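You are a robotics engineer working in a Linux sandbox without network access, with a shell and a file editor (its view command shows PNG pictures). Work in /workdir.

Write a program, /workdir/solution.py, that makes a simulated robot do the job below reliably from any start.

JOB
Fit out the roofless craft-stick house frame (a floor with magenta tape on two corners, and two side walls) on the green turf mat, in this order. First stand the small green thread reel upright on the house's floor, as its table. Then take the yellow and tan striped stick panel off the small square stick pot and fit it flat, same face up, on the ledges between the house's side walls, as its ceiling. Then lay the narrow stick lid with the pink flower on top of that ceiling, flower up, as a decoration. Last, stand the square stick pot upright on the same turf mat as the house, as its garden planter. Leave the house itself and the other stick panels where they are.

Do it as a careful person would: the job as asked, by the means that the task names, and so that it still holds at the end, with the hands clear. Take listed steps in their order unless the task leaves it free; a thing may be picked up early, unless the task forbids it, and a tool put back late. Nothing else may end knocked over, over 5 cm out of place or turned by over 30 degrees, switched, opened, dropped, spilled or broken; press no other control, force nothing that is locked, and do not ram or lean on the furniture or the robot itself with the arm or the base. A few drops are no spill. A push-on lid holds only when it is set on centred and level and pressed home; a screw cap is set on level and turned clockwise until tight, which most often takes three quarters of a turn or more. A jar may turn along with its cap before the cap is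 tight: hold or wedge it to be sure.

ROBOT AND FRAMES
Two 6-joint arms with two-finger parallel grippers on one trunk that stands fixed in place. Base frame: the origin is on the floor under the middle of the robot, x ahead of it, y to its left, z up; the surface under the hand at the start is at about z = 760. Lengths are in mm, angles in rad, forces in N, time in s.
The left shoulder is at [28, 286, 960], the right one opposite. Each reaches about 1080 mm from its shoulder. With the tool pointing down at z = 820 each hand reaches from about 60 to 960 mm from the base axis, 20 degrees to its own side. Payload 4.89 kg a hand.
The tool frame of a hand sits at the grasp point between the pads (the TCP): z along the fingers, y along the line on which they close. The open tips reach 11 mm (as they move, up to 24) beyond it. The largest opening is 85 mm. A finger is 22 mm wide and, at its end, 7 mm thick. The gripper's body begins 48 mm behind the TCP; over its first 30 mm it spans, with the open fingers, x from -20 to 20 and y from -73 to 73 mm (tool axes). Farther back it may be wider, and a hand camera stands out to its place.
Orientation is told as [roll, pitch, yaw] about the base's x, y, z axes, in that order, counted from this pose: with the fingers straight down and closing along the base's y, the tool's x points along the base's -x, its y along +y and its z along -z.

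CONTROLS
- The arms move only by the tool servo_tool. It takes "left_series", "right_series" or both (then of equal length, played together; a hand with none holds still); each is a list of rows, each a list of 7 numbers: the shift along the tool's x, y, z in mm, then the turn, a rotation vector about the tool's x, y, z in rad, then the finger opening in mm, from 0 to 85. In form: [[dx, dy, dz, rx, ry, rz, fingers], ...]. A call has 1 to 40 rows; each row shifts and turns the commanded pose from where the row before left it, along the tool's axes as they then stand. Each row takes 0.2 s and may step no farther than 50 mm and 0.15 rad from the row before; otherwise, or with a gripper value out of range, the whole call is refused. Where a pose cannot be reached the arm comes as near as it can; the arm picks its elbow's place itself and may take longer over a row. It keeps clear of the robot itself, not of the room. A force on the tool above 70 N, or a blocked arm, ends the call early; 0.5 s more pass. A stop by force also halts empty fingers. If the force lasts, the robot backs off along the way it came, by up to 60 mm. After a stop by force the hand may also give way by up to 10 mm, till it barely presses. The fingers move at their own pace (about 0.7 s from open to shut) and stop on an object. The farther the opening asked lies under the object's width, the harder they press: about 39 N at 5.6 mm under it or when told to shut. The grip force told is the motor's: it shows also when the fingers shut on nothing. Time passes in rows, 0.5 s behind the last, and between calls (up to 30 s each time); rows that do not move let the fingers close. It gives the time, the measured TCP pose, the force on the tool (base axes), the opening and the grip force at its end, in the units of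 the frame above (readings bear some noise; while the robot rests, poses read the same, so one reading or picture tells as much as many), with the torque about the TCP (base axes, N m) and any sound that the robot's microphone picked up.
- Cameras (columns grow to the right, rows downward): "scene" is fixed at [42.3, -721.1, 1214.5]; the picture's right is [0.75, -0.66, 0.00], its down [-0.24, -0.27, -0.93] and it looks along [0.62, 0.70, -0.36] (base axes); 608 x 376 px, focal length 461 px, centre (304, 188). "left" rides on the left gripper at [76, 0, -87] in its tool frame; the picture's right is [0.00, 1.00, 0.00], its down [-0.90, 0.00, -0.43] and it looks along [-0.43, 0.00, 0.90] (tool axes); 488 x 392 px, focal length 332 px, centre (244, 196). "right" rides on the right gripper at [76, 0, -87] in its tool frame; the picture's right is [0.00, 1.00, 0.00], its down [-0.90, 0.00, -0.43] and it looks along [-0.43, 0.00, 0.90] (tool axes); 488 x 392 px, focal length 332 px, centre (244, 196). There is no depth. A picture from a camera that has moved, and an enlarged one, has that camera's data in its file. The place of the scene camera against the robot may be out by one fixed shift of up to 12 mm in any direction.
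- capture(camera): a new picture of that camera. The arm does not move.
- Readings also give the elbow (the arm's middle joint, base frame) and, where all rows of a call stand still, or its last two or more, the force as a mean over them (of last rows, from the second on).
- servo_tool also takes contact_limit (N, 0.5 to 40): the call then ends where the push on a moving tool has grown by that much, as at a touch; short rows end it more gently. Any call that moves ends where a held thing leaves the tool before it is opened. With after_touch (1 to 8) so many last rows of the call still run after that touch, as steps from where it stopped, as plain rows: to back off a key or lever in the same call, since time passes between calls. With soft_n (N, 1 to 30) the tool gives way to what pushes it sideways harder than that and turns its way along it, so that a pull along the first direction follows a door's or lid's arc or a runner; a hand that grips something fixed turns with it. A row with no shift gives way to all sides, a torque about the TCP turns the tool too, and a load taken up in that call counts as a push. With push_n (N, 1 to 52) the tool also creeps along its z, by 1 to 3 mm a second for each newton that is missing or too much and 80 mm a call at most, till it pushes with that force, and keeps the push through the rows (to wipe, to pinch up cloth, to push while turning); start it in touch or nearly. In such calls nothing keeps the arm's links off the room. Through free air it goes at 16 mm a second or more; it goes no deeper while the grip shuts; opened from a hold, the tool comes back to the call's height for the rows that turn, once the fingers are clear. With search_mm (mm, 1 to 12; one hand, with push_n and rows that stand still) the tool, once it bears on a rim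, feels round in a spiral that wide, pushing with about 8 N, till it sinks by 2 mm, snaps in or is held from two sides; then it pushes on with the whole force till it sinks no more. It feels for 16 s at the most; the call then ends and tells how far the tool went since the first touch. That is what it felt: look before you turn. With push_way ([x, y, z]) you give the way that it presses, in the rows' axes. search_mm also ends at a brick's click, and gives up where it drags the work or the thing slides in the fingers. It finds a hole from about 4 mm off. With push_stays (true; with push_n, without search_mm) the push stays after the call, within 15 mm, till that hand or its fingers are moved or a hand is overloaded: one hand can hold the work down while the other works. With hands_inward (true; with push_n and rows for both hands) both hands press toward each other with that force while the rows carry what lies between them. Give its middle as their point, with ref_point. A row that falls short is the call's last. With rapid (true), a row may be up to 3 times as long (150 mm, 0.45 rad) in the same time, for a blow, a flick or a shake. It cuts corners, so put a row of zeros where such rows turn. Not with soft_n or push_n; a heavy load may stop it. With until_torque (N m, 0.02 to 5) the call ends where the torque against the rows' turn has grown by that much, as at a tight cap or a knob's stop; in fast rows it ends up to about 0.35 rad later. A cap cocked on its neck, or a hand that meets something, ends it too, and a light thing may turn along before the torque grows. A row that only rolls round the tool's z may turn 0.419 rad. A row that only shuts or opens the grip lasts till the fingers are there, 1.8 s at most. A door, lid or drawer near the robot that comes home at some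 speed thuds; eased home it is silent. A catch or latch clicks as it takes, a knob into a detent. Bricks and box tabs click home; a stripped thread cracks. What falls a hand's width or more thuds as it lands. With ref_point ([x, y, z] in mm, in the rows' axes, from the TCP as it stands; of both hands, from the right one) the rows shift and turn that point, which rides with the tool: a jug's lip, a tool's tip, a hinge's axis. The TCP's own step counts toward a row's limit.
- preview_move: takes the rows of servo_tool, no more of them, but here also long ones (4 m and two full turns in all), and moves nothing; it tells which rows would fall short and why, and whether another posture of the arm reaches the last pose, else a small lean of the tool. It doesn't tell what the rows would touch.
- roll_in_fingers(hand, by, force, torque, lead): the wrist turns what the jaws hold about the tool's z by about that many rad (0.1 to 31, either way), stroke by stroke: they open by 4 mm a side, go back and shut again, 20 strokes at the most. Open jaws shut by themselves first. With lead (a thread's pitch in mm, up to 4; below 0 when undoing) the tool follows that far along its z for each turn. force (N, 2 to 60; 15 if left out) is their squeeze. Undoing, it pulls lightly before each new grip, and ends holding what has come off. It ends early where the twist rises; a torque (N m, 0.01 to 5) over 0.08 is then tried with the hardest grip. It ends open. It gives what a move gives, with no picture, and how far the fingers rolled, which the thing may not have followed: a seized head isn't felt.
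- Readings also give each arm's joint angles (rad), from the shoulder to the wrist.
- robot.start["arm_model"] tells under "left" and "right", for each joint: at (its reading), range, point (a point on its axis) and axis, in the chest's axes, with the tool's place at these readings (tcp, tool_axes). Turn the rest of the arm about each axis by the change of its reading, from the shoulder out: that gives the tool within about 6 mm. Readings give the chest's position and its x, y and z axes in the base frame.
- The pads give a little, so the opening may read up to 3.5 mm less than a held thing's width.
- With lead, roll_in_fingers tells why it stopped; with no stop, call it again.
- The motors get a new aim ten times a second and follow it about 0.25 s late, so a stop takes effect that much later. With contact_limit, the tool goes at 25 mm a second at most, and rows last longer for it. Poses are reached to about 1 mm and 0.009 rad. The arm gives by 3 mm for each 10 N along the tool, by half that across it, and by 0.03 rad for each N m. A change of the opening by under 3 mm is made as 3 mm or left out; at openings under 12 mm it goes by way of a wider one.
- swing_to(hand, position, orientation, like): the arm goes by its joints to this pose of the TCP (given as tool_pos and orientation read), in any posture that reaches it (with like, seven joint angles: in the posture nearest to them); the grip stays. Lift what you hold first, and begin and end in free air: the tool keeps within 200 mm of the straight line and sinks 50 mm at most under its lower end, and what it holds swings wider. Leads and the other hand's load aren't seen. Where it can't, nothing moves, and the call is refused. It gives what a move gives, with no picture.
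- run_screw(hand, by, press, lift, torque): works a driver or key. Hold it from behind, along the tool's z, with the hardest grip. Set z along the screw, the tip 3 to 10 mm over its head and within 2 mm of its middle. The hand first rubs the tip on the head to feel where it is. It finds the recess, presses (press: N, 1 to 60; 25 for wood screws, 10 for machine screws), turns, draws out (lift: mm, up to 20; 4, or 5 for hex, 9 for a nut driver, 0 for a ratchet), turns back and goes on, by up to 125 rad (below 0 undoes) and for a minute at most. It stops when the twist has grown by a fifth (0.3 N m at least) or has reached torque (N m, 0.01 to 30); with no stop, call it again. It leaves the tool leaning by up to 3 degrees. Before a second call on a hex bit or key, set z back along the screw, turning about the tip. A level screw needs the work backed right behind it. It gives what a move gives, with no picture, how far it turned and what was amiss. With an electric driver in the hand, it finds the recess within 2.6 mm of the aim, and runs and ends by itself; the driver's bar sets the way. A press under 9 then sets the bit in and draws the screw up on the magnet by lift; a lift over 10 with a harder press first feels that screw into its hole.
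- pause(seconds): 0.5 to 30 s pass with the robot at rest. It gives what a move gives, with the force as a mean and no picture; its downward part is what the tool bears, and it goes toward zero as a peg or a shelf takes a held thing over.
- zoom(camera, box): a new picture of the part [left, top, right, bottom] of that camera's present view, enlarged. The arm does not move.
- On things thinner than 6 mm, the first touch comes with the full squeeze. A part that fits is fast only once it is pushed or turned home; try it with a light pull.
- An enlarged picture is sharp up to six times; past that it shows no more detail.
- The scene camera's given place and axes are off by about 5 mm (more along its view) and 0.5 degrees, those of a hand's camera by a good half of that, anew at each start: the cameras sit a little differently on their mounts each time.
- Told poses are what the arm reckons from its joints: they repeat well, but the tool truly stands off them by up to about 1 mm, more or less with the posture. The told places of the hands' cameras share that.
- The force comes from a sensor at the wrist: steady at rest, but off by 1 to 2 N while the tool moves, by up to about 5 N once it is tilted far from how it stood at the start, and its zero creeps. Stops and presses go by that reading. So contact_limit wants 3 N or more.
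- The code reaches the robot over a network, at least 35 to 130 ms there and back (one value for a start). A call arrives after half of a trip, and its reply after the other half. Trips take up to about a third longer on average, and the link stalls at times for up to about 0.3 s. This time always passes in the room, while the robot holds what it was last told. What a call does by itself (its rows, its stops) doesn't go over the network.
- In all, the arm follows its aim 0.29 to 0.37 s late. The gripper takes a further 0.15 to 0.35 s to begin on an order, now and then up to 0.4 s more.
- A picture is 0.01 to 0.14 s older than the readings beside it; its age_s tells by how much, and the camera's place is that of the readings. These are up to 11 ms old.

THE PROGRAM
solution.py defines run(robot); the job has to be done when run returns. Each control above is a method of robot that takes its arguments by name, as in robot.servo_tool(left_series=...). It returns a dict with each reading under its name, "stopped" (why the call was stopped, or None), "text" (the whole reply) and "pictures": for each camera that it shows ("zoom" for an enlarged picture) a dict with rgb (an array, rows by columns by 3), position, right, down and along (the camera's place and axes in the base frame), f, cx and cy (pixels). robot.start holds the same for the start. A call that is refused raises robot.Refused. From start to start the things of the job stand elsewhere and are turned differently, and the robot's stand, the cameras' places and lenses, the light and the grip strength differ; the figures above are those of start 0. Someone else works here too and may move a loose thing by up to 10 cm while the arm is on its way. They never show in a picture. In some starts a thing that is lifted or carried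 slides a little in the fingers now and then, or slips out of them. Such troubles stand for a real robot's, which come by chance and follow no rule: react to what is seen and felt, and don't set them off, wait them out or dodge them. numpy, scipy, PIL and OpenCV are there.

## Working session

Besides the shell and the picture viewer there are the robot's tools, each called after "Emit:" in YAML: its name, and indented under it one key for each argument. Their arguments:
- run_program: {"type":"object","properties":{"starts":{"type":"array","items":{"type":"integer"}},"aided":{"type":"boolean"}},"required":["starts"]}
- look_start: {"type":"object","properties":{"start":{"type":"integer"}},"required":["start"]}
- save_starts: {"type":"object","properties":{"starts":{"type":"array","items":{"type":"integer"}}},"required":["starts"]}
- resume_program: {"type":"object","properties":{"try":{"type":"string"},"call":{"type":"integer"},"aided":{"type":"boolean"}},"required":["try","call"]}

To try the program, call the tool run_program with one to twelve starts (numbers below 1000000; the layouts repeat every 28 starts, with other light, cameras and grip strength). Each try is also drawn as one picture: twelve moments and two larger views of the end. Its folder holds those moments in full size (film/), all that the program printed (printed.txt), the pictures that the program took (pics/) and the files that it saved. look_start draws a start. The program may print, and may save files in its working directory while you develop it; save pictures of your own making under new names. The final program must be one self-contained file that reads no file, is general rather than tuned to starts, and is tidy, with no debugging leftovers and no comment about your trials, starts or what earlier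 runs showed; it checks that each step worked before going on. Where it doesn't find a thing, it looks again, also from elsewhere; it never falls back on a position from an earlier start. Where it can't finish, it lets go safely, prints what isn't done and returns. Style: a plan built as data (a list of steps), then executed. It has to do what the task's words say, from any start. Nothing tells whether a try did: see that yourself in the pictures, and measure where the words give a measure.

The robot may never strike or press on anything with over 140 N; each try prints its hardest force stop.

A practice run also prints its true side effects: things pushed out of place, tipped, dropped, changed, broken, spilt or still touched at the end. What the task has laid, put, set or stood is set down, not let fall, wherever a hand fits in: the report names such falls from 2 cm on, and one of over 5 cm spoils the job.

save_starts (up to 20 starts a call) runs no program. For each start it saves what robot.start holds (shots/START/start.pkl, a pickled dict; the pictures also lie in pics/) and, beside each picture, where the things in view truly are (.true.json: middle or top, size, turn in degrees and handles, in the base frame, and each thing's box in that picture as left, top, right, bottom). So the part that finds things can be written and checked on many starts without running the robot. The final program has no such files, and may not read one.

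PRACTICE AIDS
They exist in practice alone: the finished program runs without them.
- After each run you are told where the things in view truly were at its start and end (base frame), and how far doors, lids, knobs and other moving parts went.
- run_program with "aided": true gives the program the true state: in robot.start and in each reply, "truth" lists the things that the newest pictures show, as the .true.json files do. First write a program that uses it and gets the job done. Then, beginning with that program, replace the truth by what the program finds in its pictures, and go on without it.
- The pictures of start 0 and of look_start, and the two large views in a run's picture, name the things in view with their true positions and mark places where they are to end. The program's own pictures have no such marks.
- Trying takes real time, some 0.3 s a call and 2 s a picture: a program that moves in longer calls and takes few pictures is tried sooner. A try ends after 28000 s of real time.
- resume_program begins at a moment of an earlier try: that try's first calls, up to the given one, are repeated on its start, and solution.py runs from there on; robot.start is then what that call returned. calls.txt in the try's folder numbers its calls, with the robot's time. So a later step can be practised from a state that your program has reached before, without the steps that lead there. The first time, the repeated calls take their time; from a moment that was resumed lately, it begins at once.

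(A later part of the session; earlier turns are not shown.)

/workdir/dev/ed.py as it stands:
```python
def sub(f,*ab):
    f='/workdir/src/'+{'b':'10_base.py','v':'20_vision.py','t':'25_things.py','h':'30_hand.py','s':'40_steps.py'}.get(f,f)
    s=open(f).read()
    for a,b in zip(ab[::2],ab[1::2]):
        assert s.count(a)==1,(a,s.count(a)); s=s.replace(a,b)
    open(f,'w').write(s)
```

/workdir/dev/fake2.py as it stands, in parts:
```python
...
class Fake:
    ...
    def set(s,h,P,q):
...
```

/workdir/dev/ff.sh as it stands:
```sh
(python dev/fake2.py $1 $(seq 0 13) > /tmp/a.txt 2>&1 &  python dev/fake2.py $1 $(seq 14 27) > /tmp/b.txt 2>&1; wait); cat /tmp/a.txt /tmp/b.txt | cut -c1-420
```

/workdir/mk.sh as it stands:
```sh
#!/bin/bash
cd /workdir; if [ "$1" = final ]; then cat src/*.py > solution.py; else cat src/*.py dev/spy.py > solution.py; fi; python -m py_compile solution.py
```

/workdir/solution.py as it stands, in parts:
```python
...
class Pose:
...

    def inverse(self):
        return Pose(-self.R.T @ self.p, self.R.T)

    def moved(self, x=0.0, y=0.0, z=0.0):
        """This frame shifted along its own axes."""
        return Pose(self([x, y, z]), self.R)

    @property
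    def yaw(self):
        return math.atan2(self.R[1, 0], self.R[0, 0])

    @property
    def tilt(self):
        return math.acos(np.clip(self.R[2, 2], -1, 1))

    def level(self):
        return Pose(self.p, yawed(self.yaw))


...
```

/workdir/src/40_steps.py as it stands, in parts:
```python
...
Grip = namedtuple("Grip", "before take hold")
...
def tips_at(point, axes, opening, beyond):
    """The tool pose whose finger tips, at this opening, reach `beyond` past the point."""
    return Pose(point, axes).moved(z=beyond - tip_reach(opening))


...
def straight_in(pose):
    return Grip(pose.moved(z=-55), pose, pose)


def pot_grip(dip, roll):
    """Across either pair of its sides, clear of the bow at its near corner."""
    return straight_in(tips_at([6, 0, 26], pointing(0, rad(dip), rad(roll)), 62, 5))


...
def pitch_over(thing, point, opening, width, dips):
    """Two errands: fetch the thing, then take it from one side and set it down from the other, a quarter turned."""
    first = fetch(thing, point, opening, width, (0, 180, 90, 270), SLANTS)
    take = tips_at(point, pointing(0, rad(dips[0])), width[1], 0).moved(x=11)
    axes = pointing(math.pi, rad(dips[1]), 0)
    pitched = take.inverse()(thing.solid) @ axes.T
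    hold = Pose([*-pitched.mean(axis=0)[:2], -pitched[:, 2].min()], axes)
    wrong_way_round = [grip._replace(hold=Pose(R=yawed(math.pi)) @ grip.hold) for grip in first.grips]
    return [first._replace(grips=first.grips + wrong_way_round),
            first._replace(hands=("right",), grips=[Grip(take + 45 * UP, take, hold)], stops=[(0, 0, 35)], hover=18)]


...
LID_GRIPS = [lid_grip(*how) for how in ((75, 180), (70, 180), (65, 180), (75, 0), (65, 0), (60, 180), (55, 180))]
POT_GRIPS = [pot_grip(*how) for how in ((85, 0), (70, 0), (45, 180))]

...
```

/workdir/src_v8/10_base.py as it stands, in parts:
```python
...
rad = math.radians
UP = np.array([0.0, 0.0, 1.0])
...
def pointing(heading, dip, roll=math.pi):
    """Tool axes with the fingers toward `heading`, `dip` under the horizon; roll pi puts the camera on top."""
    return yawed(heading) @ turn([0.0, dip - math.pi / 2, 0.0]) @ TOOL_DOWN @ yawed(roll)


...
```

```bash
cd /workdir && grep -E "^\[(16[0-9]|1[7-9][0-9]|20[0-9]) " runs/043_start5/log.txt | sed -e 's/house err.*//' | cut -c1-150 | awk '!s[$0]++' | grep -v "\] v[0-9]* tipped pot \[[0-9.]*\] .*XXX" | head -50; grep -E "^\[(11[0-9]) " runs/043_start17/log.txt | cut -c1-150 | awk '!s[$0]++'; cat dev/y1.py
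```

```text
[160 255.6] carry upturned pot [522.7 -25.7 811.5] w 66.3 g 38.3 in tool [ 0.6 -3.1  9.6] tilt 96
[161 257.9] lower True [522.9 -25.5 802.8] [0.7, -0.2, -1.5]
[162 259.4] fingers True 77.5
[164 262.9] choose right -65 [0] crowd 0.4 goal [520. -20. 760.] 
[168 268.1] v49 tipped pot [0.72] [520.3 -20.3 760. ] -61 true [521.0, -17.0, 787.0] 28.0 tilt 90
[170 270.1] v50 tipped pot [0.76] [520.  -19.8 760. ] -61 true [521.0, -17.0, 787.0] 28.0 tilt 90
[172 272.9] v51 tipped pot [0.69] [520.7 -19.1 760. ] -52 true [522.0, -18.0, 787.0] 39.0 tilt 90
[173 274.7] choose right -52 [0] crowd 0.5 goal [520. -20. 760.] 
[177 278.1] v52 tipped pot [0.72] [521.3 -21.  760. ] -50 true [522.0, -18.0, 787.0] 39.0 tilt 90
[179 280.0] v53 tipped pot [0.74] [520.9 -20.8 760. ] -50 true [522.0, -18.0, 787.0] 39.0 tilt 90
[181 283.0] v54 tipped pot [0.64] [521.3 -19.  760. ] -41 true [522.0, -17.0, 787.0] 52.0 tilt 90
[182 284.8] choose right -41 [0] crowd 0.6 goal [520. -20. 760.] 
[186 288.2] v55 tipped pot [0.69] [522.4 -20.3 760. ] -37 true [522.0, -17.0, 787.0] 52.0 tilt 90
[188 290.3] v56 tipped pot [0.74] [522.1 -20.2 760. ] -37 true [522.0, -17.0, 787.0] 52.0 tilt 90
[190 293.3] v57 tipped pot [0.74] [523.3 -21.4 760. ] -28 true [523.0, -18.0, 787.0] 60.0 tilt 90
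[191 295.1] choose right -28 [0] crowd 0.7 goal [520. -20. 760.] 
[195 298.7] v58 tipped pot [0.68] [524.3 -21.5 760. ] -28 true [523.0, -18.0, 787.0] 60.0 tilt 90
[197 300.7] v59 tipped pot [0.75] [523.3 -21.7 760. ] -28 true [523.0, -18.0, 787.0] 60.0 tilt 90
[199 303.7] v60 tipped pot [0.71] [523.8 -20.6 760. ] -16 true [523.0, -18.0, 787.0] 73.0 tilt 90
[200 305.5] choose right -16 [0] crowd 0.5 goal [520. -20. 760.] 
[204 308.9] v61 tipped pot [0.69] [524.3 -20.4 760. ] -16 true [523.0, -18.0, 787.0] 73.0 tilt 90
[206 310.9] v62 tipped pot [0.73] [524.1 -20.6 760. ] -16 true [523.0, -18.0, 787.0] 73.0 tilt 90
[208 313.7] v63 tipped pot [0.76] [523.7 -20.  760. ] -9 true [523.0, -17.0, 787.0] 80.0 tilt 90
[209 317.9] fingers True 75.9
[209 317.9] grasp 75.9 [523.1 -19.8 802.3]
[110 171.4] choose right -65 [0] crowd 1.0 goal [ 500. -120.  760.] house err [1.1 0.3 0.7] 0.0 tilt None
[115 184.4] v35 tipped pot [0.2, 0.85, 0.9] [479.3 -88.3 760. ] -46 true [477.0, -88.0, 789.0] -136.0 tilt 90
[115 184.4] v35 tipped pot [0.9] [479.3 -88.3 760. ] -46 true [477.0, -88.0, 789.0] -136.0 tilt 90
[115 184.4] choose right -46 [0] crowd 0.8 goal [ 500. -120.  760.] house err [1.1 0.3 0.7] 0.0 tilt None
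[119 187.7] v36 tipped pot [0.78] [479.5 -88.9 760. ] -45 true [477.0, -88.0, 789.0] -136.0 tilt 90
import sys,pickle,glob,types,time
exec(''.join(open(f).read() for f in sorted(glob.glob('/workdir/src/*.py'))))
np.set_printoptions(precision=0,suppress=True)
st=pickle.load(open(sorted(glob.glob('/workdir/shots/*/start.pkl'))[0],'rb'))
job=Job(types.SimpleNamespace(start=st)); rng=np.random.default_rng(0)
what={'tpot':WIDE_SIDE_RESCUE[0],'upot':UPTURNED_POT_RESCUE[0],'pot':STAND_POT,'treel':TIPPED_REEL_RESCUE[0]}[sys.argv[1]]
for H in ([845,-12,857],[895,38,857],[945,88,857]):
    job.house=Pose(H,yawed(rad(4.5))); job.clutter=(TABLE_CELLS[...,0]>H[0]-165)*1.0
    goal=job.house@(Pose([-107,97,-20]) if what is STAND_POT else job.bare_spot())
    for depth in (-20,0,12,24):
        out=[]
        for yaw in range(-90,90,15):
            p=Pose([0,H[1]+80,760],yawed(rad(yaw))); p.p[0]=H[0]-160+depth-p(what.thing.solid)[:,0].max()
            try: w=job.choose(what,p,goal); out.append(f"{w.hand.name[0]}{[i for i,g in enumerate(what.grips) if g is w.grip][0]//(1 if what is STAND_POT else 4)}:{job.crowding((p@w.turn@w.grip.take)(hand_hull(what.opening))):3.0f}")
            except Trouble: out.append('  --  ')
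        print(H[0],f'{depth:3d}',*out)
```

```bash
cd /workdir && python dev/y1.py pot && python - <<'EOF'
exec(open('/workdir/dev/ed.py').read())
sub('s','''def pot_grip(dip, roll):
    """Across either pair of its sides, clear of the bow at its near corner."""
    return straight_in(tips_at([6, 0, 26], pointing(0, rad(dip), rad(roll)), 62, 5))
''','''def pot_grip(dip, roll, beyond):
    """Across either pair of its sides, clear of the bow at its near corner."""
    return straight_in(tips_at([6, 0, 26], pointing(0, rad(dip), rad(roll)), 62, beyond))
''',
'''POT_GRIPS = [pot_grip(*how) for how in ((85, 0), (70, 0), (45, 180))]''',
'''POT_GRIPS = [pot_grip(*how) for how in ((85, 0, 5), (70, 0, 5), (45, 180, 5), (35, 180, -10))]''',
'''            first._replace(hands=("right",), grips=[Grip(take + 45 * UP, take, hold)], stops=[(0, 0, 35)], hover=18)]''',
'''            first._replace(hands=("right",), grips=[Grip(take + 45 * UP, take, hold)], slack=11,
                           stops=[(0, 0, 35)], hover=18)]''')
EOF
echo; python dev/y1.py pot
```

```text
845 -20 l0:  0 l0:  0 l0:  0 l0:  0 l0:  0 l0:  0 l0:  0 l0:  0 l1:  0 l2:  0 l0:  0 l0:  0
845   0 l0:  0 l0:  0 l2:  0 l2:  0 l1:  0 l0:  0 l1:  0 l2:  0 l2: 60   --   r2:  0 l1:  0
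845  12 l0:  0 l2:  0 l2: 19   --   r2:  1 l1:  0 l2:  1 l2: 54   --     --   r2:116 r2:  1
845  24 l2:  2 l2:  2   --     --   r2:125 r2:  2 l2:105   --     --     --     --   r2: 95
895 -20 l0:  0 l0:  0 l0:  0 l0:  0 l0:  0 l0:  0 l0:  0 l0:  0 l1:  0 l2:  0 l0:  0 l0:  0
895   0 l0:  0 l0:  0 l2:  0 l2:  0 l1:  0 l0:  0 l1:  0 l2:  0 l2: 61   --   l2:  0 l1:  0
895  12 l0:  0 l2:  0 l2: 20   --   r2:  1 l1:  1 l2:  1 l2: 55   --     --   l2:117 r2:  1
895  24 l2:  3 l2:  2   --     --   r2:126 r2:  3 l2:107   --     --     --     --   r2: 96
945 -20 l0:  0 l0:  0 l0:  0 l0:  0 l0:  0 l0:  0 l0:  0 l0:  0 l1:  0 l2:  0 l0:  0 l0:  0
945   0 l0:  0 l0:  0 l2:  0 l2:  0 l1:  0 l0:  0 l1:  0 l2:  0 l2: 60   --   l2:  0 l1:  0
945  12 l0:  0 l2:  0 l2: 19   --   l2:  1 l1:  0 l2:  1 l2: 54   --     --   l2:116 r2:  1
945  24 r2:  2 l2:  2   --     --   l2:125 r2:  2 l2:105   --     --     --     --   r2: 95

845 -20 l0:  0 l0:  0 l0:  0 l0:  0 l0:  0 l0:  0 l0:  0 l0:  0 l1:  0 l2:  0 l0:  0 l0:  0
845   0 l0:  0 l0:  0 l2:  0 l2:  0 l1:  0 l0:  0 l1:  0 l2:  0 l3:  0 l3:  6 r2:  0 l1:  0
845  12 l0:  0 l2:  0 l3:  0 l3: 30 r2:  1 l1:  0 l2:  1 l3: 21 l3: 32   --   r3: 30 r2:  1
845  24 l3:  0 l2:  2 l3: 31 l3:119 r3: 31 r3:  0 l3: 31 l3: 89   --     --   r3:116 r3: 31
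895 -20 l0:  0 l0:  0 l0:  0 l0:  0 l0:  0 l0:  0 l0:  0 l0:  0 l1:  0 l2:  0 l0:  0 l0:  0
895   0 l0:  0 l0:  0 l2:  0 l2:  0 l1:  0 l0:  0 l1:  0 l2:  0 l3:  0 l3:  6 l2:  0 l1:  0
895  12 l0:  0 l2:  0 l3:  0 l3: 30 r2:  1 l1:  1 l2:  1 l3: 22 l3: 33   --   l3: 31 r2:  1
895  24 l3:  0 l3:  0 l3: 31 l3:119 r3: 31 r3:  0 l3: 31 l3: 90   --     --   l3:116 r3: 31
945 -20 l0:  0 l0:  0 l0:  0 l0:  0 l0:  0 l0:  0 l0:  0 l0:  0 l1:  0 l2:  0 l0:  0 l0:  0
945   0 l0:  0 l0:  0 l2:  0 l2:  0 l1:  0 l0:  0 l1:  0 l2:  0 l2: 60   --   l2:  0 l1:  0
945  12 l0:  0 l2:  0 l2: 19 r3: 30 l2:  1 l1:  0 l2:  1 l2: 54   --     --   r3: 30 r2:  1
945  24 r3:  0 l2:  2   --   r3:119 r3: 31 r3:  0 r3: 31   --     --     --   r3:116 r3: 31
```

```bash
cd /workdir && bash dev/ff.sh 0 | grep -v "| LwallL/pot 5 \[[0-9. ]*\]$" | cut -c1-200; echo "-- tumbles with failures:"; bash dev/ff.sh 100 | grep -c "no arm\|Trace"; ./mk.sh final && cp -r src src_v9 && awk 'length>120' solution.py; python -m pyflakes solution.py 2>/dev/null; python - <<'EOF'
import ast,re,collections
s=open('/workdir/solution.py').read(); t=ast.parse(s)
names=set()
for n in ast.walk(t):
    if isinstance(n,(ast.FunctionDef,ast.ClassDef)): names.add(n.name)
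    if isinstance(n,ast.Name) and isinstance(n.ctx,ast.Store): names.add(n.id)
print('unused',[n for n in names if len(re.findall(r'\b'+n+r'\b',s))<2])
print(re.findall(r'(?i).*\b(?:truth|debug|trial|open\(|pickle|todo|run \d|start \d).*',s), len(s.split('\n')))
EOF
```

```text
-- tumbles with failures:
3
unused ['__matmul__', '__call__', 'tilt']
[] 1183
```

```bash
cd /workdir && grep -n "\.tilt\b" src/*.py dev/spy.py dev/fake2.py | head; python - <<'EOF'
exec(open('/workdir/dev/ed.py').read())
sub('b','''    @property
    def tilt(self):
        return math.acos(np.clip(self.R[2, 2], -1, 1))

''','')
EOF
./mk.sh final && rm -rf src_v9 && cp -r src src_v9 && python -c "
import solution; print(len(solution.PLAN))" && md5sum solution.py
```

```text
6
d1ce8dcdf85a1633d74e6b54ba53b813  solution.py
```

Emit:
run_program:
  starts: [112,113,114,115,116,117,118,119,120,121,122,123]

```text
start 112: the program ran to its end; ended at 271 s after 157 calls; force stops 0; side effects: none; picture: runs/044_start112/film.png
truly, at the start (base frame, mm): green thread reel middle [475.0, -159.0, 770.0], turned 108.0 degrees; house frame floor top [845.0, -12.0, 857.0], turned -86.0 degrees; striped stick panel middle [552.0, 130.0, 807.0], turned -90.0 degrees; house frame ledges top [845.0, -12.0, 928.0], turned -86.0 degrees; flower lid middle [361.0, -237.0, 773.0], turned 131.0 degrees; top of the striped panel top [552.0, 130.0, 809.0], turned -90.0 degrees; square stick pot middle [551.0, 130.0, 783.0], turned -90.0 degrees; green turf mat middle [828.0, -37.0, 833.0], turned -90.0 degrees; roof panel middle [922.0, -241.0, 895.0], turned -109.0 degrees; wood chip middle [710.0, -70.0, 838.0], turned -115.0 degrees; white tape liner middle [787.0, -268.0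, 838.0], its own corners [[787.0, -234.0, 837.0], [770.0, -296.0, 836.0], [792.0, -279.0, 838.0], [793.0, -232.0, 838.0]], 100% lying open; white tape liner middle [735.0, -343.0, 832.0], its own corners [[741.0, -319.0, 831.0], [699.0, -392.0, 829.0], [718.0, -377.0, 831.0], [777.0, -305.0, 837.0]], 100% lying open; white tape liner middle [771.0, -309.0, 834.0], its own corners [[741.0, -272.0, 834.0], [791.0, -351.0, 830.0], [801.0, -346.0, 833.0], [764.0, -284.0, 839.0]], 100% lying open; craft stick middle [802.0, -241.0, 838.0], turned -81.0 degrees; craft stick middle [805.0, -252.0, 840.0], turned -168.0 degrees; craft stick middle [810.0, -164.0, 841.0], turned -132.0 degrees
truly, at the end (base frame, mm): green thread reel middle [823.0, -14.0, 867.0], turned 137.0 degrees; house frame floor top [845.0, -12.0, 857.0], turned -86.0 degrees; striped stick panel middle [845.0, -12.0, 930.0], turned -86.0 degrees; house frame ledges top [845.0, -12.0, 928.0], turned -86.0 degrees; flower lid middle [844.0, -13.0, 945.0], turned 11.0 degrees; top of the striped panel top [845.0, -12.0, 932.0], turned -86.0 degrees; square stick pot middle [745.0, 70.0, 860.0], turned 5.0 degrees; green turf mat middle [828.0, -37.0, 833.0], turned -90.0 degrees; roof panel middle [922.0, -241.0, 895.0], turned -109.0 degrees; purple tape piece middle [469.0, -701.0, 764.0], turned -95.0 degrees; wood chip middle [610.0, -670.0, 761.0], turned -70.0 degrees; wood chip middle [575.0, -705.0, 761.0], turned -140.0 degrees; purple tape piece middle [471.0, -727.0, 764.0], turned -86.0 degrees; tape board middle [500.0, -740.0, 761.0], turned -90.0 degrees; round jute trivet middle [712.0, -542.0, 763.0], turned -90.0 degrees; purple tape piece middle [468.0, -753.0, 764.0], turned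 -92.0 degrees
truly, parts that move: bead box lid turns from 0 (shut) to 150 (open) degrees: -0 at the start, -0 to -0 on the way, -0 at the end
Could not stand the reel on the house's floor: the reel is no longer where it was seen
All four things are in their places.

start 113: the program ran to its end; ended at 268 s after 158 calls; force stops 0; side effects: none; picture: runs/044_start113/film.png
truly, at the start (base frame, mm): green thread reel middle [594.0, 3.0, 770.0], turned -73.0 degrees; house frame floor top [895.0, 38.0, 857.0], turned -86.0 degrees; striped stick panel middle [602.0, 180.0, 807.0], turned -90.0 degrees; house frame ledges top [895.0, 38.0, 928.0], turned -86.0 degrees; flower lid middle [481.0, -343.0, 773.0], turned 27.0 degrees; top of the striped panel top [602.0, 180.0, 809.0], turned -90.0 degrees; square stick pot middle [601.0, 180.0, 783.0], turned -90.0 degrees; green turf mat middle [878.0, 13.0, 833.0], turned -90.0 degrees; roof panel middle [972.0, -191.0, 895.0], turned -109.0 degrees; braided stick pot middle [854.0, 393.0, 887.0], turned -90.0 degrees; pen stand with a star middle [759.0, 342.0, 802.0], turned -114.0 degrees; pink-lined stick pot middle [915.0, 373.0, 883.0], turned -90.0 degrees; olive lattice basket middle [890.0, 345.0, 857.0], turned -122.0 degrees; pink tin middle [842.0, 540.0, 830.0], turned -90.0 degrees; small brown stand middle [894.0, 337.0, 797.0], turned -122.0 degrees; stick stand with bows middle [935.0, 312.0, 896.0], turned -90.0 degrees
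truly, at the end (base frame, mm): green thread reel middle [875.0, 35.0, 867.0], turned -58.0 degrees; house frame floor top [895.0, 38.0, 857.0], turned -86.0 degrees; striped stick panel middle [895.0, 38.0, 930.0], turned -86.0 degrees; house frame ledges top [895.0, 38.0, 928.0], turned -86.0 degrees; flower lid middle [895.0, 34.0, 945.0], turned 10.0 degrees; top of the striped panel top [895.0, 38.0, 932.0], turned -86.0 degrees; square stick pot middle [792.0, 126.0, 860.0], turned -92.0 degrees; green turf mat middle [878.0, 13.0, 833.0], turned -90.0 degrees; roof panel middle [972.0, -191.0, 895.0], turned -109.0 degrees; purple tape piece middle [519.0, -651.0, 764.0], turned -95.0 degrees; purple tape piece middle [521.0, -677.0, 764.0], turned -86.0 degrees; tape board middle [550.0, -690.0, 761.0], turned -90.0 degrees; purple tape piece middle [518.0, -703.0, 764.0], turned -92.0 degrees; wood chip middle [660.0, -620.0, 761.0], turned -70.0 degrees; purple tape piece middle [520.0, -729.0, 764.0], turned -83.0 degrees; round jute trivet middle [762.0, -492.0, 763.0], turned -90.0 degrees
truly, parts that move: bead box lid turns from 0 (shut) to 150 (open) degrees: -0 at the start, -0 to -0 on the way, -0 at the end
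Could not lay the lid on the ceiling: the right hand did not get where it was sent (stopped in row 4 (right hand): the held thing left the tool; the commanded pose is now the measured one)
All four things are in their places.

start 114: the program ran to its end; ended at 222 s after 126 calls; force stops 0; side effects: none; picture: runs/044_start114/film.png
truly, at the start (base frame, mm): green thread reel middle [534.0, 214.0, 770.0], turned -7.0 degrees; house frame floor top [945.0, 38.0, 857.0], turned -86.0 degrees; striped stick panel middle [652.0, 180.0, 807.0], turned -90.0 degrees; house frame ledges top [945.0, 38.0, 928.0], turned -86.0 degrees; flower lid middle [629.0, -315.0, 773.0], turned -160.0 degrees; top of the striped panel top [652.0, 180.0, 809.0], turned -90.0 degrees; square stick pot middle [651.0, 180.0, 783.0], turned -90.0 degrees; green turf mat middle [928.0, 13.0, 833.0], turned -90.0 degrees; roof panel middle [1022.0, -191.0, 895.0], turned -109.0 degrees; maroon bottle cap middle [650.0, -80.0, 766.0], turned -90.0 degrees
truly, at the end (base frame, mm): green thread reel middle [924.0, 38.0, 867.0], turned 18.0 degrees; house frame floor top [945.0, 38.0, 857.0], turned -85.0 degrees; striped stick panel middle [947.0, 37.0, 930.0], turned -86.0 degrees; house frame ledges top [945.0, 38.0, 928.0], turned -85.0 degrees; flower lid middle [947.0, 35.0, 945.0], turned 10.0 degrees; top of the striped panel top [947.0, 37.0, 932.0], turned -86.0 degrees; square stick pot middle [844.0, 127.0, 860.0], turned -92.0 degrees; green turf mat middle [928.0, 13.0, 833.0], turned -90.0 degrees; roof panel middle [1022.0, -191.0, 895.0], turned -109.0 degrees; purple tape piece middle [569.0, -651.0, 764.0], turned -95.0 degrees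; purple tape piece middle [571.0, -677.0, 764.0], turned -86.0 degrees; purple tape piece middle [568.0, -703.0, 764.0], turned -92.0 degrees; tape board middle [600.0, -690.0, 761.0], turned -90.0 degrees; purple tape piece middle [570.0, -729.0, 764.0], turned -83.0 degrees; wood chip middle [710.0, -620.0, 761.0], turned -70.0 degrees; wood chip middle [465.0, -775.0, 761.0], turned -30.0 degrees
truly, parts that move: bead box lid turns from 0 (shut) to 150 (open) degrees: -0 at the start, -0 to -0 on the way, -0 at the end
All four things are in their places.

start 115: the program ran to its end; ended at 355 s after 217 calls; force stops 0; side effects: none; picture: runs/044_start115/film.png
truly, at the start (base frame, mm): green thread reel middle [630.0, -132.0, 770.0], turned 153.0 degrees; striped stick panel middle [602.0, 180.0, 807.0], turned -90.0 degrees; house frame ledges top [895.0, 38.0, 928.0], turned -86.0 degrees; flower lid middle [446.0, -347.0, 773.0], turned -130.0 degrees; top of the striped panel top [602.0, 180.0, 809.0], turned -90.0 degrees; square stick pot middle [601.0, 180.0, 783.0], turned -90.0 degrees; green turf mat middle [878.0, 13.0, 833.0], turned -90.0 degrees; roof panel middle [972.0, -191.0, 895.0], turned -109.0 degrees; white tape liner middle [785.0, -293.0, 832.0], its own corners [[791.0, -269.0, 831.0], [749.0, -342.0, 829.0], [768.0, -327.0, 831.0], [827.0, -255.0, 837.0]], 100% lying open; white tape liner middle [821.0, -259.0, 834.0], its own corners [[791.0, -222.0, 834.0], [841.0, -301.0, 830.0], [851.0, -296.0, 833.0], [815.0, -234.0, 839.0]], 100% lying open; bead box lid middle [856.0, -331.0, 857.0], turned to -0.0 degrees (shut 0.0, open 150.0); white tape liner middle [838.0, -294.0, 831.0], its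 own corners [[834.0, -286.0, 831.0], [816.0, -312.0, 831.0], [865.0, -292.0, 832.0], [866.0, -282.0, 830.0]], 100% lying open; clear bead box middle [856.0, -331.0, 842.0], turned -140.0 degrees; white tape liner middle [837.0, -218.0, 838.0], its own corners [[837.0, -184.0, 837.0], [820.0, -246.0, 836.0], [842.0, -229.0, 838.0], [843.0, -182.0, 838.0]], 100% lying open; craft stick middle [845.0, -241.0, 831.0], turned -40.0 degrees; white tape liner middle [852.0, -268.0, 830.0], its own corners [[846.0, -266.0, 830.0], [850.0, -273.0, 830.0], [857.0, -271.0, 830.0], [856.0, -263.0, 830.0]], 100% lying open
truly, at the end (base frame, mm): green thread reel middle [873.0, 36.0, 867.0], turned -153.0 degrees; house frame floor top [895.0, 38.0, 857.0], turned -86.0 degrees; striped stick panel middle [896.0, 38.0, 930.0], turned -86.0 degrees; house frame ledges top [895.0, 38.0, 928.0], turned -86.0 degrees; flower lid middle [897.0, 37.0, 945.0], turned 13.0 degrees; top of the striped panel top [896.0, 38.0, 932.0], turned -86.0 degrees; square stick pot middle [790.0, 127.0, 860.0], turned -92.0 degrees; green turf mat middle [878.0, 13.0, 833.0], turned -90.0 degrees; roof panel middle [972.0, -191.0, 895.0], turned -109.0 degrees; purple tape piece middle [519.0, -651.0, 764.0], turned -95.0 degrees; purple tape piece middle [521.0, -677.0, 764.0], turned -86.0 degrees; tape board middle [550.0, -690.0, 761.0], turned -90.0 degrees; purple tape piece middle [518.0, -703.0, 764.0], turned -92.0 degrees; wood chip middle [660.0, -620.0, 761.0], turned -70.0 degrees; purple tape piece middle [520.0, -729.0, 764.0], turned -83.0 degrees; round jute trivet middle [762.0, -492.0, 763.0], turned -90.0 degrees
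truly, parts that move: bead box lid turns from 0 (shut) to 150 (open) degrees: -0 at the start, -0 to -0 on the way, -0 at the end
Could not lay the lid on the ceiling: the right hand did not get where it was sent (stopped in row 2 (right hand): the held thing left the tool; the commanded pose is now the measured one)
Could not lay the lid on the ceiling: the right hand did not get where it was sent (stopped in row 10 (right hand): the held thing left the tool; the commanded pose is now the measured one)
Could not lay the lid on the ceiling: the right hand did not get where it was sent (stopped in row 1 (right hand): the held thing left the tool; the commanded pose is now the measured one)
All four things are in their places.

start 116: the program ran to its end; ended at 231 s after 134 calls; force stops 0; side effects: none; picture: runs/044_start116/film.png
truly, at the start (base frame, mm): green thread reel middle [446.0, 259.0, 770.0], turned 94.0 degrees; house frame floor top [845.0, 88.0, 857.0], turned -85.0 degrees; striped stick panel middle [552.0, 230.0, 807.0], turned -90.0 degrees; house frame ledges top [845.0, 88.0, 928.0], turned -85.0 degrees; flower lid middle [427.0, -227.0, 773.0], turned 162.0 degrees; top of the striped panel top [552.0, 230.0, 809.0], turned -90.0 degrees; square stick pot middle [551.0, 230.0, 783.0], turned -90.0 degrees; green turf mat middle [828.0, 63.0, 833.0], turned -90.0 degrees; roof panel middle [922.0, -141.0, 895.0], turned -109.0 degrees; braided stick pot middle [803.0, 443.0, 887.0], turned -90.0 degrees; pink-lined stick pot middle [864.0, 423.0, 883.0], turned -90.0 degrees; olive lattice basket middle [840.0, 395.0, 857.0], turned -122.0 degrees; pen stand with a star middle [709.0, 392.0, 802.0], turned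 -114.0 degrees; stick stand with bows middle [885.0, 362.0, 896.0], turned -90.0 degrees; small brown stand middle [844.0, 387.0, 797.0], turned -122.0 degrees; pink tin middle [792.0, 590.0, 830.0], turned -90.0 degrees
truly, at the end (base frame, mm): green thread reel middle [823.0, 87.0, 867.0], turned 59.0 degrees; house frame floor top [845.0, 88.0, 857.0], turned -86.0 degrees; striped stick panel middle [845.0, 88.0, 930.0], turned -85.0 degrees; house frame ledges top [845.0, 88.0, 928.0], turned -86.0 degrees; flower lid middle [846.0, 85.0, 945.0], turned 11.0 degrees; top of the striped panel top [845.0, 88.0, 932.0], turned -85.0 degrees; square stick pot middle [745.0, 181.0, 860.0], turned 6.0 degrees; green turf mat middle [828.0, 63.0, 833.0], turned -90.0 degrees; roof panel middle [922.0, -141.0, 895.0], turned -109.0 degrees; purple tape piece middle [469.0, -601.0, 764.0], turned -95.0 degrees; purple tape piece middle [471.0, -627.0, 764.0], turned -86.0 degrees; tape board middle [500.0, -640.0, 761.0], turned -90.0 degrees; wood chip middle [575.0, -605.0, 761.0], turned -140.0 degrees; purple tape piece middle [468.0, -653.0, 764.0], turned -92.0 degrees; wood chip middle [610.0, -570.0, 761.0], turned -70.0 degrees; purple tape piece middle [470.0, -679.0, 764.0], turned -83.0 degrees
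truly, parts that move: bead box lid turns from 0 (shut) to 150 (open) degrees: -0 at the start, -0 to -0 on the way, -0 at the end
All four things are in their places.

start 117: the program ran to its end; ended at 270 s after 158 calls; force stops 0; side effects: none; picture: runs/044_start117/film.png
truly, at the start (base frame, mm): green thread reel middle [570.0, -88.0, 770.0], turned 56.0 degrees; house frame floor top [945.0, 38.0, 857.0], turned -86.0 degrees; striped stick panel middle [652.0, 180.0, 807.0], turned -90.0 degrees; house frame ledges top [945.0, 38.0, 928.0], turned -86.0 degrees; flower lid middle [552.0, -316.0, 773.0], turned 92.0 degrees; top of the striped panel top [652.0, 180.0, 809.0], turned -90.0 degrees; square stick pot middle [651.0, 180.0, 783.0], turned -90.0 degrees; green turf mat middle [928.0, 13.0, 833.0], turned -90.0 degrees; roof panel middle [1022.0, -191.0, 895.0], turned -109.0 degrees; maroon bottle cap middle [650.0, -80.0, 766.0], turned -90.0 degrees; white tape liner middle [835.0, -293.0, 832.0], its own corners [[841.0, -269.0, 831.0], [799.0, -342.0, 829.0], [818.0, -327.0, 831.0], [877.0, -255.0, 837.0]], 100% lying open
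truly, at the end (base frame, mm): green thread reel middle [923.0, 36.0, 867.0], turned 101.0 degrees; house frame floor top [945.0, 38.0, 857.0], turned -86.0 degrees; striped stick panel middle [945.0, 38.0, 930.0], turned -85.0 degrees; house frame ledges top [945.0, 38.0, 928.0], turned -86.0 degrees; flower lid middle [947.0, 35.0, 945.0], turned 10.0 degrees; top of the striped panel top [945.0, 38.0, 932.0], turned -85.0 degrees; square stick pot middle [843.0, 126.0, 860.0], turned -92.0 degrees; green turf mat middle [928.0, 13.0, 833.0], turned -90.0 degrees; roof panel middle [1022.0, -191.0, 895.0], turned -109.0 degrees; purple tape piece middle [569.0, -651.0, 764.0], turned -95.0 degrees; purple tape piece middle [571.0, -677.0, 764.0], turned -86.0 degrees; purple tape piece middle [568.0, -703.0, 764.0], turned -92.0 degrees; tape board middle [600.0, -690.0, 761.0], turned -90.0 degrees; purple tape piece middle [570.0, -729.0, 764.0], turned -83.0 degrees; wood chip middle [710.0, -620.0, 761.0], turned -70.0 degrees; wood chip middle [465.0, -775.0, 761.0], turned -30.0 degrees
truly, parts that move: bead box lid turns from 0 (shut) to 150 (open) degrees: -0 at the start, -0 to -0 on the way, -0 at the end
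Could not lay the lid on the ceiling: the right hand did not get where it was sent (stopped in row 16 (right hand): the held thing left the tool; the commanded pose is now the measured one)
All four things are in their places.

start 118: the program ran to its end; ended at 211 s after 124 calls; force stops 0; side effects: none; picture: runs/044_start118/film.png
truly, at the start (base frame, mm): green thread reel middle [345.0, 65.0, 770.0], turned -166.0 degrees; striped stick panel middle [552.0, 180.0, 807.0], turned -90.0 degrees; flower lid middle [463.0, -10.0, 773.0], turned -44.0 degrees; top of the striped panel top [552.0, 180.0, 809.0], turned -90.0 degrees; square stick pot middle [551.0, 180.0, 783.0], turned -90.0 degrees; green turf mat middle [828.0, 13.0, 833.0], turned -90.0 degrees; roof panel middle [922.0, -191.0, 895.0], turned -109.0 degrees; maroon bottle cap middle [550.0, -80.0, 766.0], turned -90.0 degrees; white tape liner middle [735.0, -293.0, 832.0], its own corners [[741.0, -269.0, 831.0], [699.0, -342.0, 829.0], [718.0, -327.0, 831.0], [777.0, -255.0, 837.0]], 100% lying open; white tape liner middle [771.0, -259.0, 834.0], its own corners [[741.0, -222.0, 834.0], [791.0, -301.0, 830.0], [801.0, -296.0, 833.0], [765.0, -234.0, 839.0]], 100% lying open; white tape liner middle [787.0, -218.0, 838.0], its own corners [[787.0, -184.0, 837.0], [770.0, -246.0, 836.0], [792.0, -229.0, 838.0], [793.0, -182.0, 838.0]], 100% lying open; craft stick middle [802.0, -191.0, 838.0], turned -81.0 degrees; craft stick middle [805.0, -202.0, 840.0], turned -168.0 degrees; craft stick middle [795.0, -241.0, 831.0], turned -40.0 degrees; white tape liner middle [788.0, -294.0, 831.0], its own corners [[784.0, -286.0, 831.0], [766.0, -312.0, 831.0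], [815.0, -292.0, 832.0], [816.0, -282.0, 830.0]], 100% lying open; craft stick middle [810.0, -114.0, 841.0], turned -132.0 degrees
truly, at the end (base frame, mm): green thread reel middle [822.0, 35.0, 867.0], turned -71.0 degrees; house frame floor top [845.0, 38.0, 857.0], turned -86.0 degrees; striped stick panel middle [844.0, 38.0, 930.0], turned -85.0 degrees; flower lid middle [845.0, 35.0, 945.0], turned 11.0 degrees; square stick pot middle [744.0, 130.0, 860.0], turned 5.0 degrees; green turf mat middle [828.0, 13.0, 833.0], turned -90.0 degrees; roof panel middle [922.0, -191.0, 895.0], turned -109.0 degrees; purple tape piece middle [469.0, -651.0, 764.0], turned -95.0 degrees; purple tape piece middle [471.0, -677.0, 764.0], turned -86.0 degrees; wood chip middle [610.0, -620.0, 761.0], turned -70.0 degrees; wood chip middle [575.0, -655.0, 761.0], turned -140.0 degrees; tape board middle [500.0, -690.0, 761.0], turned -90.0 degrees; purple tape piece middle [468.0, -703.0, 764.0], turned -92.0 degrees; purple tape piece middle [470.0, -729.0, 764.0], turned -83.0 degrees; round jute trivet middle [712.0, -492.0, 763.0], turned -90.0 degrees; paint brush middle [600.0, -810.0, 765.0], turned 98.0 degrees
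truly, parts that move: bead box lid turns from 0 (shut) to 150 (open) degrees: -0 at the start, -0 to -0 on the way, -0 at the end
All four things are in their places.

start 119: the program ran to its end; ended at 210 s after 124 calls; force stops 0; side effects: none; picture: runs/044_start119/film.png
truly, at the start (base frame, mm): green thread reel middle [412.0, -101.0, 770.0], turned -96.0 degrees; house frame floor top [895.0, 38.0, 857.0], turned -86.0 degrees; striped stick panel middle [602.0, 180.0, 807.0], turned -90.0 degrees; house frame ledges top [895.0, 38.0, 928.0], turned -86.0 degrees; flower lid middle [615.0, -239.0, 773.0], turned 28.0 degrees; top of the striped panel top [602.0, 180.0, 809.0], turned -90.0 degrees; square stick pot middle [601.0, 180.0, 783.0], turned -90.0 degrees; green turf mat middle [878.0, 13.0, 833.0], turned -90.0 degrees; roof panel middle [972.0, -191.0, 895.0], turned -109.0 degrees; white tape liner middle [785.0, -293.0, 832.0], its own corners [[791.0, -269.0, 831.0], [749.0, -342.0, 829.0], [768.0, -327.0, 831.0], [827.0, -255.0, 837.0]], 100% lying open; white tape liner middle [821.0, -259.0, 834.0], its own corners [[791.0, -222.0, 834.0], [841.0, -301.0, 830.0], [851.0, -296.0, 833.0], [815.0, -234.0, 839.0]], 100% lying open; white tape liner middle [837.0, -218.0, 838.0], its own corners [[837.0, -184.0, 837.0], [820.0, -246.0, 836.0], [842.0, -229.0, 838.0], [843.0, -182.0, 838.0]], 100% lying open; craft stick middle [845.0, -241.0, 831.0], turned -40.0 degrees; craft stick middle [855.0, -202.0, 840.0], turned -168.0 degrees; craft stick middle [852.0, -191.0, 838.0], turned -81.0 degrees; white tape liner middle [838.0, -294.0, 831.0], its own corners [[834.0, -286.0, 831.0], [816.0, -312.0,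 831.0], [865.0, -292.0, 832.0], [866.0, -282.0, 830.0]], 100% lying open
truly, at the end (base frame, mm): green thread reel middle [873.0, 37.0, 867.0], turned -22.0 degrees; house frame floor top [895.0, 38.0, 857.0], turned -86.0 degrees; striped stick panel middle [896.0, 38.0, 930.0], turned -86.0 degrees; house frame ledges top [895.0, 38.0, 928.0], turned -86.0 degrees; flower lid middle [896.0, 35.0, 945.0], turned 10.0 degrees; top of the striped panel top [896.0, 38.0, 932.0], turned -86.0 degrees; square stick pot middle [791.0, 126.0, 860.0], turned -93.0 degrees; green turf mat middle [878.0, 13.0, 833.0], turned -90.0 degrees; roof panel middle [972.0, -191.0, 895.0], turned -109.0 degrees; purple tape piece middle [519.0, -651.0, 764.0], turned -95.0 degrees; purple tape piece middle [521.0, -677.0, 764.0], turned -86.0 degrees; tape board middle [550.0, -690.0, 761.0], turned -90.0 degrees; purple tape piece middle [518.0, -703.0, 764.0], turned -92.0 degrees; wood chip middle [660.0, -620.0, 761.0], turned -70.0 degrees; purple tape piece middle [520.0, -729.0, 764.0], turned -83.0 degrees; round jute trivet middle [762.0, -492.0, 763.0], turned -90.0 degrees
truly, parts that move: bead box lid turns from 0 (shut) to 150 (open) degrees: -0 at the start, -0 to -0 on the way, -0 at the end
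All four things are in their places.

start 120: the program ran to its end; ended at 372 s after 220 calls; force stops 0; side effects: none; picture: runs/044_start120/film.png
truly, at the start (base frame, mm): green thread reel middle [453.0, 46.0, 770.0], turned -178.0 degrees; house frame floor top [845.0, 38.0, 857.0], turned -86.0 degrees; striped stick panel middle [552.0, 180.0, 807.0], turned -90.0 degrees; house frame ledges top [845.0, 38.0, 928.0], turned -86.0 degrees; flower lid middle [535.0, -340.0, 773.0], turned 37.0 degrees; top of the striped panel top [552.0, 180.0, 809.0], turned -90.0 degrees; square stick pot middle [551.0, 180.0, 783.0], turned -90.0 degrees; green turf mat middle [828.0, 13.0, 833.0], turned -90.0 degrees; roof panel middle [922.0, -191.0, 895.0], turned -109.0 degrees; white tape liner middle [735.0, -293.0, 832.0], its own corners [[741.0, -269.0, 831.0], [699.0, -342.0, 829.0], [718.0, -327.0, 831.0], [777.0, -255.0, 837.0]], 100% lying open; maroon bottle cap middle [550.0, -80.0, 766.0], turned -90.0 degrees; wood chip middle [710.0, -20.0, 838.0], turned -115.0 degrees; white tape liner middle [771.0, -259.0, 834.0], its own corners [[741.0, -222.0, 834.0], [791.0, -301.0, 830.0], [801.0, -296.0, 833.0], [765.0, -234.0, 839.0]], 100% lying open; white tape liner middle [787.0, -218.0, 838.0], its own corners [[787.0, -184.0, 837.0], [770.0, -246.0, 836.0], [792.0, -229.0, 838.0], [793.0, -182.0, 838.0]], 100% lying open; pen stand with a star middle [709.0, 342.0, 802.0], turned -114.0 degrees; craft stick middle [802.0, -191.0, 838.0], turned -81.0 degrees
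truly, at the end (base frame, mm): green thread reel middle [823.0, 36.0, 867.0], turned -120.0 degrees; house frame floor top [845.0, 38.0, 857.0], turned -86.0 degrees; striped stick panel middle [844.0, 38.0, 930.0], turned -85.0 degrees; house frame ledges top [845.0, 38.0, 928.0], turned -86.0 degrees; flower lid middle [844.0, 36.0, 945.0], turned 11.0 degrees; top of the striped panel top [844.0, 38.0, 932.0], turned -85.0 degrees; square stick pot middle [736.0, 129.0, 860.0], turned -177.0 degrees; green turf mat middle [828.0, 13.0, 833.0], turned -90.0 degrees; roof panel middle [922.0, -191.0, 895.0], turned -109.0 degrees; purple tape piece middle [469.0, -651.0, 764.0], turned -95.0 degrees; purple tape piece middle [471.0, -677.0, 764.0], turned -86.0 degrees; wood chip middle [610.0, -620.0, 761.0], turned -70.0 degrees; wood chip middle [575.0, -655.0, 761.0], turned -140.0 degrees; tape board middle [500.0, -690.0, 761.0], turned -90.0 degrees; purple tape piece middle [468.0, -703.0, 764.0], turned -92.0 degrees; purple tape piece middle [470.0, -729.0, 764.0], turned -83.0 degrees
truly, parts that move: bead box lid turns from 0 (shut) to 150 (open) degrees: -0 at the start, -0 to -0 on the way, -0 at the end
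Could not stand the reel on the house's floor: the left hand did not get where it was sent (stopped in row 3 (left hand): the held thing left the tool; the commanded pose is now the measured one)
Could not stand the pot on the turf mat: the left hand did not get where it was sent (stopped in row 6 (left hand): the held thing left the tool; the commanded pose is now the measured one)
Could not stand the pot on the turf mat: the left hand did not get where it was sent (stopped in row 4 (left hand): the held thing left the tool; the commanded pose is now the measured one)
All four things are in their places.

start 121: the program ran to its end; ended at 324 s after 189 calls; force stops 0; side effects: none; picture: runs/044_start121/film.png
truly, at the start (base frame, mm): green thread reel middle [405.0, -43.0, 770.0], turned -43.0 degrees; house frame floor top [895.0, 38.0, 857.0], turned -86.0 degrees; striped stick panel middle [602.0, 180.0, 807.0], turned -90.0 degrees; house frame ledges top [895.0, 38.0, 928.0], turned -86.0 degrees; flower lid middle [568.0, -273.0, 773.0], turned 143.0 degrees; top of the striped panel top [602.0, 180.0, 809.0], turned -90.0 degrees; square stick pot middle [601.0, 180.0, 783.0], turned -90.0 degrees; green turf mat middle [878.0, 13.0, 833.0], turned -90.0 degrees; roof panel middle [972.0, -191.0, 895.0], turned -109.0 degrees; pen stand with a star middle [759.0, 342.0, 802.0], turned -114.0 degrees; braided stick pot middle [854.0, 393.0, 887.0], turned -90.0 degrees; olive lattice basket middle [890.0, 345.0, 857.0], turned -122.0 degrees; pink-lined stick pot middle [915.0, 373.0, 883.0], turned -90.0 degrees; small brown stand middle [894.0, 337.0, 797.0], turned -122.0 degrees; stick stand with bows middle [935.0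, 312.0, 896.0], turned -90.0 degrees; skewer panel middle [897.0, 157.0, 840.0], turned -83.0 degrees
truly, at the end (base frame, mm): green thread reel middle [873.0, 38.0, 867.0], turned 73.0 degrees; house frame floor top [895.0, 38.0, 857.0], turned -86.0 degrees; striped stick panel middle [895.0, 38.0, 930.0], turned -85.0 degrees; house frame ledges top [895.0, 38.0, 928.0], turned -86.0 degrees; flower lid middle [894.0, 36.0, 945.0], turned 11.0 degrees; top of the striped panel top [895.0, 38.0, 932.0], turned -85.0 degrees; square stick pot middle [793.0, 127.0, 860.0], turned -92.0 degrees; green turf mat middle [878.0, 13.0, 833.0], turned -90.0 degrees; roof panel middle [972.0, -191.0, 895.0], turned -109.0 degrees; purple tape piece middle [519.0, -651.0, 764.0], turned -95.0 degrees; purple tape piece middle [521.0, -677.0, 764.0], turned -86.0 degrees; tape board middle [550.0, -690.0, 761.0], turned -90.0 degrees; purple tape piece middle [518.0, -703.0, 764.0], turned -92.0 degrees; wood chip middle [660.0, -620.0, 761.0], turned -70.0 degrees; purple tape piece middle [520.0, -729.0, 764.0], turned -83.0 degrees; round jute trivet middle [762.0, -492.0, 763.0], turned -90.0 degrees
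truly, parts that move: bead box lid turns from 0 (shut) to 150 (open) degrees: -0 at the start, -0 to -0 on the way, -0 at the end
Could not stand the reel on the house's floor: the left hand did not get where it was sent (stopped in row 4 (left hand): the held thing left the tool; the commanded pose is now the measured one)
Could not lay the lid on the ceiling: the right hand did not get where it was sent (stopped in row 14 (right hand): the held thing left the tool; the commanded pose is now the measured one)
All four things are in their places.

start 122: the program ran to its end; ended at 506 s after 281 calls; force stops 0; side effects: none; picture: runs/044_start122/film.png
truly, at the start (base frame, mm): green thread reel middle [477.0, -83.0, 770.0], turned 178.0 degrees; house frame floor top [945.0, 38.0, 857.0], turned -86.0 degrees; striped stick panel middle [652.0, 180.0, 807.0], turned -90.0 degrees; house frame ledges top [945.0, 38.0, 928.0], turned -86.0 degrees; flower lid middle [563.0, -141.0, 773.0], turned -113.0 degrees; top of the striped panel top [652.0, 180.0, 809.0], turned -90.0 degrees; square stick pot middle [651.0, 180.0, 783.0], turned -90.0 degrees; green turf mat middle [928.0, 13.0, 833.0], turned -90.0 degrees; roof panel middle [1022.0, -191.0, 895.0], turned -109.0 degrees; maroon bottle cap middle [650.0, -80.0, 766.0], turned -90.0 degrees; white tape liner middle [835.0, -293.0, 832.0], its own corners [[841.0, -269.0, 831.0], [799.0, -342.0, 829.0], [818.0, -327.0, 831.0], [877.0, -255.0, 837.0]], 100% lying open; white tape liner middle [871.0, -259.0, 834.0], its own corners [[841.0, -222.0, 834.0], [891.0, -301.0, 830.0], [901.0, -296.0, 833.0], [865.0, -234.0, 839.0]], 100% lying open; white tape liner middle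 [887.0, -218.0, 838.0], its own corners [[887.0, -184.0, 837.0], [870.0, -246.0, 836.0], [892.0, -229.0, 838.0], [893.0, -182.0, 838.0]], 100% lying open; craft stick middle [902.0, -191.0, 838.0], turned -81.0 degrees; craft stick middle [905.0, -202.0, 840.0], turned -168.0 degrees; craft stick middle [895.0, -241.0, 831.0], turned -40.0 degrees
truly, at the end (base frame, mm): green thread reel middle [923.0, 36.0, 867.0], turned -157.0 degrees; house frame floor top [945.0, 38.0, 857.0], turned -86.0 degrees; striped stick panel middle [947.0, 37.0, 930.0], turned -85.0 degrees; house frame ledges top [945.0, 38.0, 928.0], turned -86.0 degrees; flower lid middle [946.0, 38.0, 945.0], turned 15.0 degrees; top of the striped panel top [947.0, 37.0, 932.0], turned -85.0 degrees; square stick pot middle [843.0, 117.0, 860.0], turned -92.0 degrees; green turf mat middle [928.0, 13.0, 833.0], turned -90.0 degrees; roof panel middle [1022.0, -191.0, 895.0], turned -109.0 degrees; purple tape piece middle [569.0, -651.0, 764.0], turned -95.0 degrees; purple tape piece middle [571.0, -677.0, 764.0], turned -86.0 degrees; purple tape piece middle [568.0, -703.0, 764.0], turned -92.0 degrees; tape board middle [600.0, -690.0, 761.0], turned -90.0 degrees; purple tape piece middle [570.0, -729.0, 764.0], turned -83.0 degrees; wood chip middle [710.0, -620.0, 761.0], turned -70.0 degrees; wood chip middle [465.0, -775.0, 761.0], turned -30.0 degrees
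truly, parts that move: bead box lid turns from 0 (shut) to 150 (open) degrees: -0 at the start, -0 to -0 on the way, -0 at the end
Could not lay the lid on the ceiling: the right hand did not get where it was sent (stopped in row 14 (right hand): the held thing left the tool; the commanded pose is now the measured one)
Could not lay the lid on the ceiling: the right hand did not get where it was sent (stopped in row 1 (right hand): the held thing left the tool; the commanded pose is now the measured one)
Could not lay the lid on the ceiling: the right hand did not get where it was sent (stopped in row 4 (right hand): the held thing left the tool; the commanded pose is now the measured one)
Could not lay the lid on the ceiling: the right hand did not get where it was sent (stopped in row 2 (right hand): the held thing left the tool; the commanded pose is now the measured one)
Could not lay the lid on the ceiling: the right hand did not get where it was sent (stopped in row 6 (right hand): the held thing left the tool; the commanded pose is now the measured one)
All four things are in their places.

start 123: the program ran to its end; ended at 290 s after 158 calls; force stops 0; side effects: none; picture: runs/044_start123/film.png
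truly, at the start (base frame, mm): green thread reel middle [491.0, -88.0, 770.0], turned 145.0 degrees; house frame floor top [945.0, 38.0, 857.0], turned -86.0 degrees; striped stick panel middle [652.0, 180.0, 807.0], turned -90.0 degrees; house frame ledges top [945.0, 38.0, 928.0], turned -86.0 degrees; flower lid middle [672.0, -294.0, 773.0], turned 171.0 degrees; top of the striped panel top [652.0, 180.0, 809.0], turned -90.0 degrees; square stick pot middle [651.0, 180.0, 783.0], turned -90.0 degrees; green turf mat middle [928.0, 13.0, 833.0], turned -90.0 degrees; roof panel middle [1022.0, -191.0, 895.0], turned -109.0 degrees; white tape liner middle [835.0, -293.0, 832.0], its own corners [[841.0, -269.0, 831.0], [799.0, -342.0, 829.0], [818.0, -327.0, 831.0], [877.0, -255.0, 837.0]], 100% lying open; white tape liner middle [871.0, -259.0, 834.0], its own corners [[841.0, -222.0, 834.0], [891.0, -301.0, 830.0], [901.0, -296.0, 833.0], [865.0, -234.0, 839.0]], 100% lying open; bead box lid middle [906.0, -331.0, 857.0], turned to -0.0 degrees (shut 0.0, open 150.0); white tape liner middle [888.0, -294.0, 831.0], its own corners [[884.0, -286.0, 831.0], [866.0, -312.0, 831.0], [915.0, -292.0, 832.0], [916.0, -282.0, 830.0]], 100% lying open; white tape liner middle [887.0, -218.0, 838.0], its own corners [[887.0, -184.0, 837.0], [870.0, -246.0, 836.0], [892.0, -229.0, 838.0], [893.0, -182.0, 838.0]], 100% lying open; clear bead box middle [906.0, -331.0, 842.0], turned -140.0 degrees; craft stick middle [895.0, -241.0, 831.0], turned -40.0 degrees
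truly, at the end (base frame, mm): green thread reel middle [923.0, 37.0, 867.0], turned -104.0 degrees; house frame floor top [945.0, 38.0, 857.0], turned -86.0 degrees; striped stick panel middle [946.0, 38.0, 930.0], turned -86.0 degrees; house frame ledges top [945.0, 38.0, 928.0], turned -86.0 degrees; flower lid middle [946.0, 37.0, 945.0], turned 12.0 degrees; top of the striped panel top [946.0, 38.0, 932.0], turned -86.0 degrees; square stick pot middle [841.0, 128.0, 860.0], turned -92.0 degrees; green turf mat middle [928.0, 13.0, 833.0], turned -90.0 degrees; roof panel middle [1022.0, -191.0, 895.0], turned -109.0 degrees; purple tape piece middle [569.0, -651.0, 764.0], turned -95.0 degrees; purple tape piece middle [571.0, -677.0, 764.0], turned -86.0 degrees; purple tape piece middle [568.0, -703.0, 764.0], turned -92.0 degrees; tape board middle [600.0, -690.0, 761.0], turned -90.0 degrees; purple tape piece middle [570.0, -729.0, 764.0], turned -83.0 degrees; wood chip middle [710.0, -620.0, 761.0], turned -70.0 degrees; wood chip middle [465.0, -775.0, 761.0], turned -30.0 degrees
truly, parts that move: bead box lid turns from 0 (shut) to 150 (open) degrees: -0 at the start, -0 to -0 on the way, -0 at the end
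Could not lay the lid on the ceiling: the right hand did not get where it was sent (stopped in row 18 (right hand): the held thing left the tool; the commanded pose is now the measured one)
All four things are in their places.
```

```bash
cd /workdir && ls runs/044_start122/film | tail -5; python - <<'EOF'
from PIL import Image
print(Image.open('/workdir/runs/044_start122/film.png').size)
EOF
ls runs/044_start122/pics | tail -4; grep -c . runs/044_start122/calls.txt
```

```text
07_214s.png
08_269s.png
09_344s.png
10_429s.png
11_506s.png
(1280, 1000)
308_left.json
308_left.png
321_zoom.json
321_zoom.png
281
```

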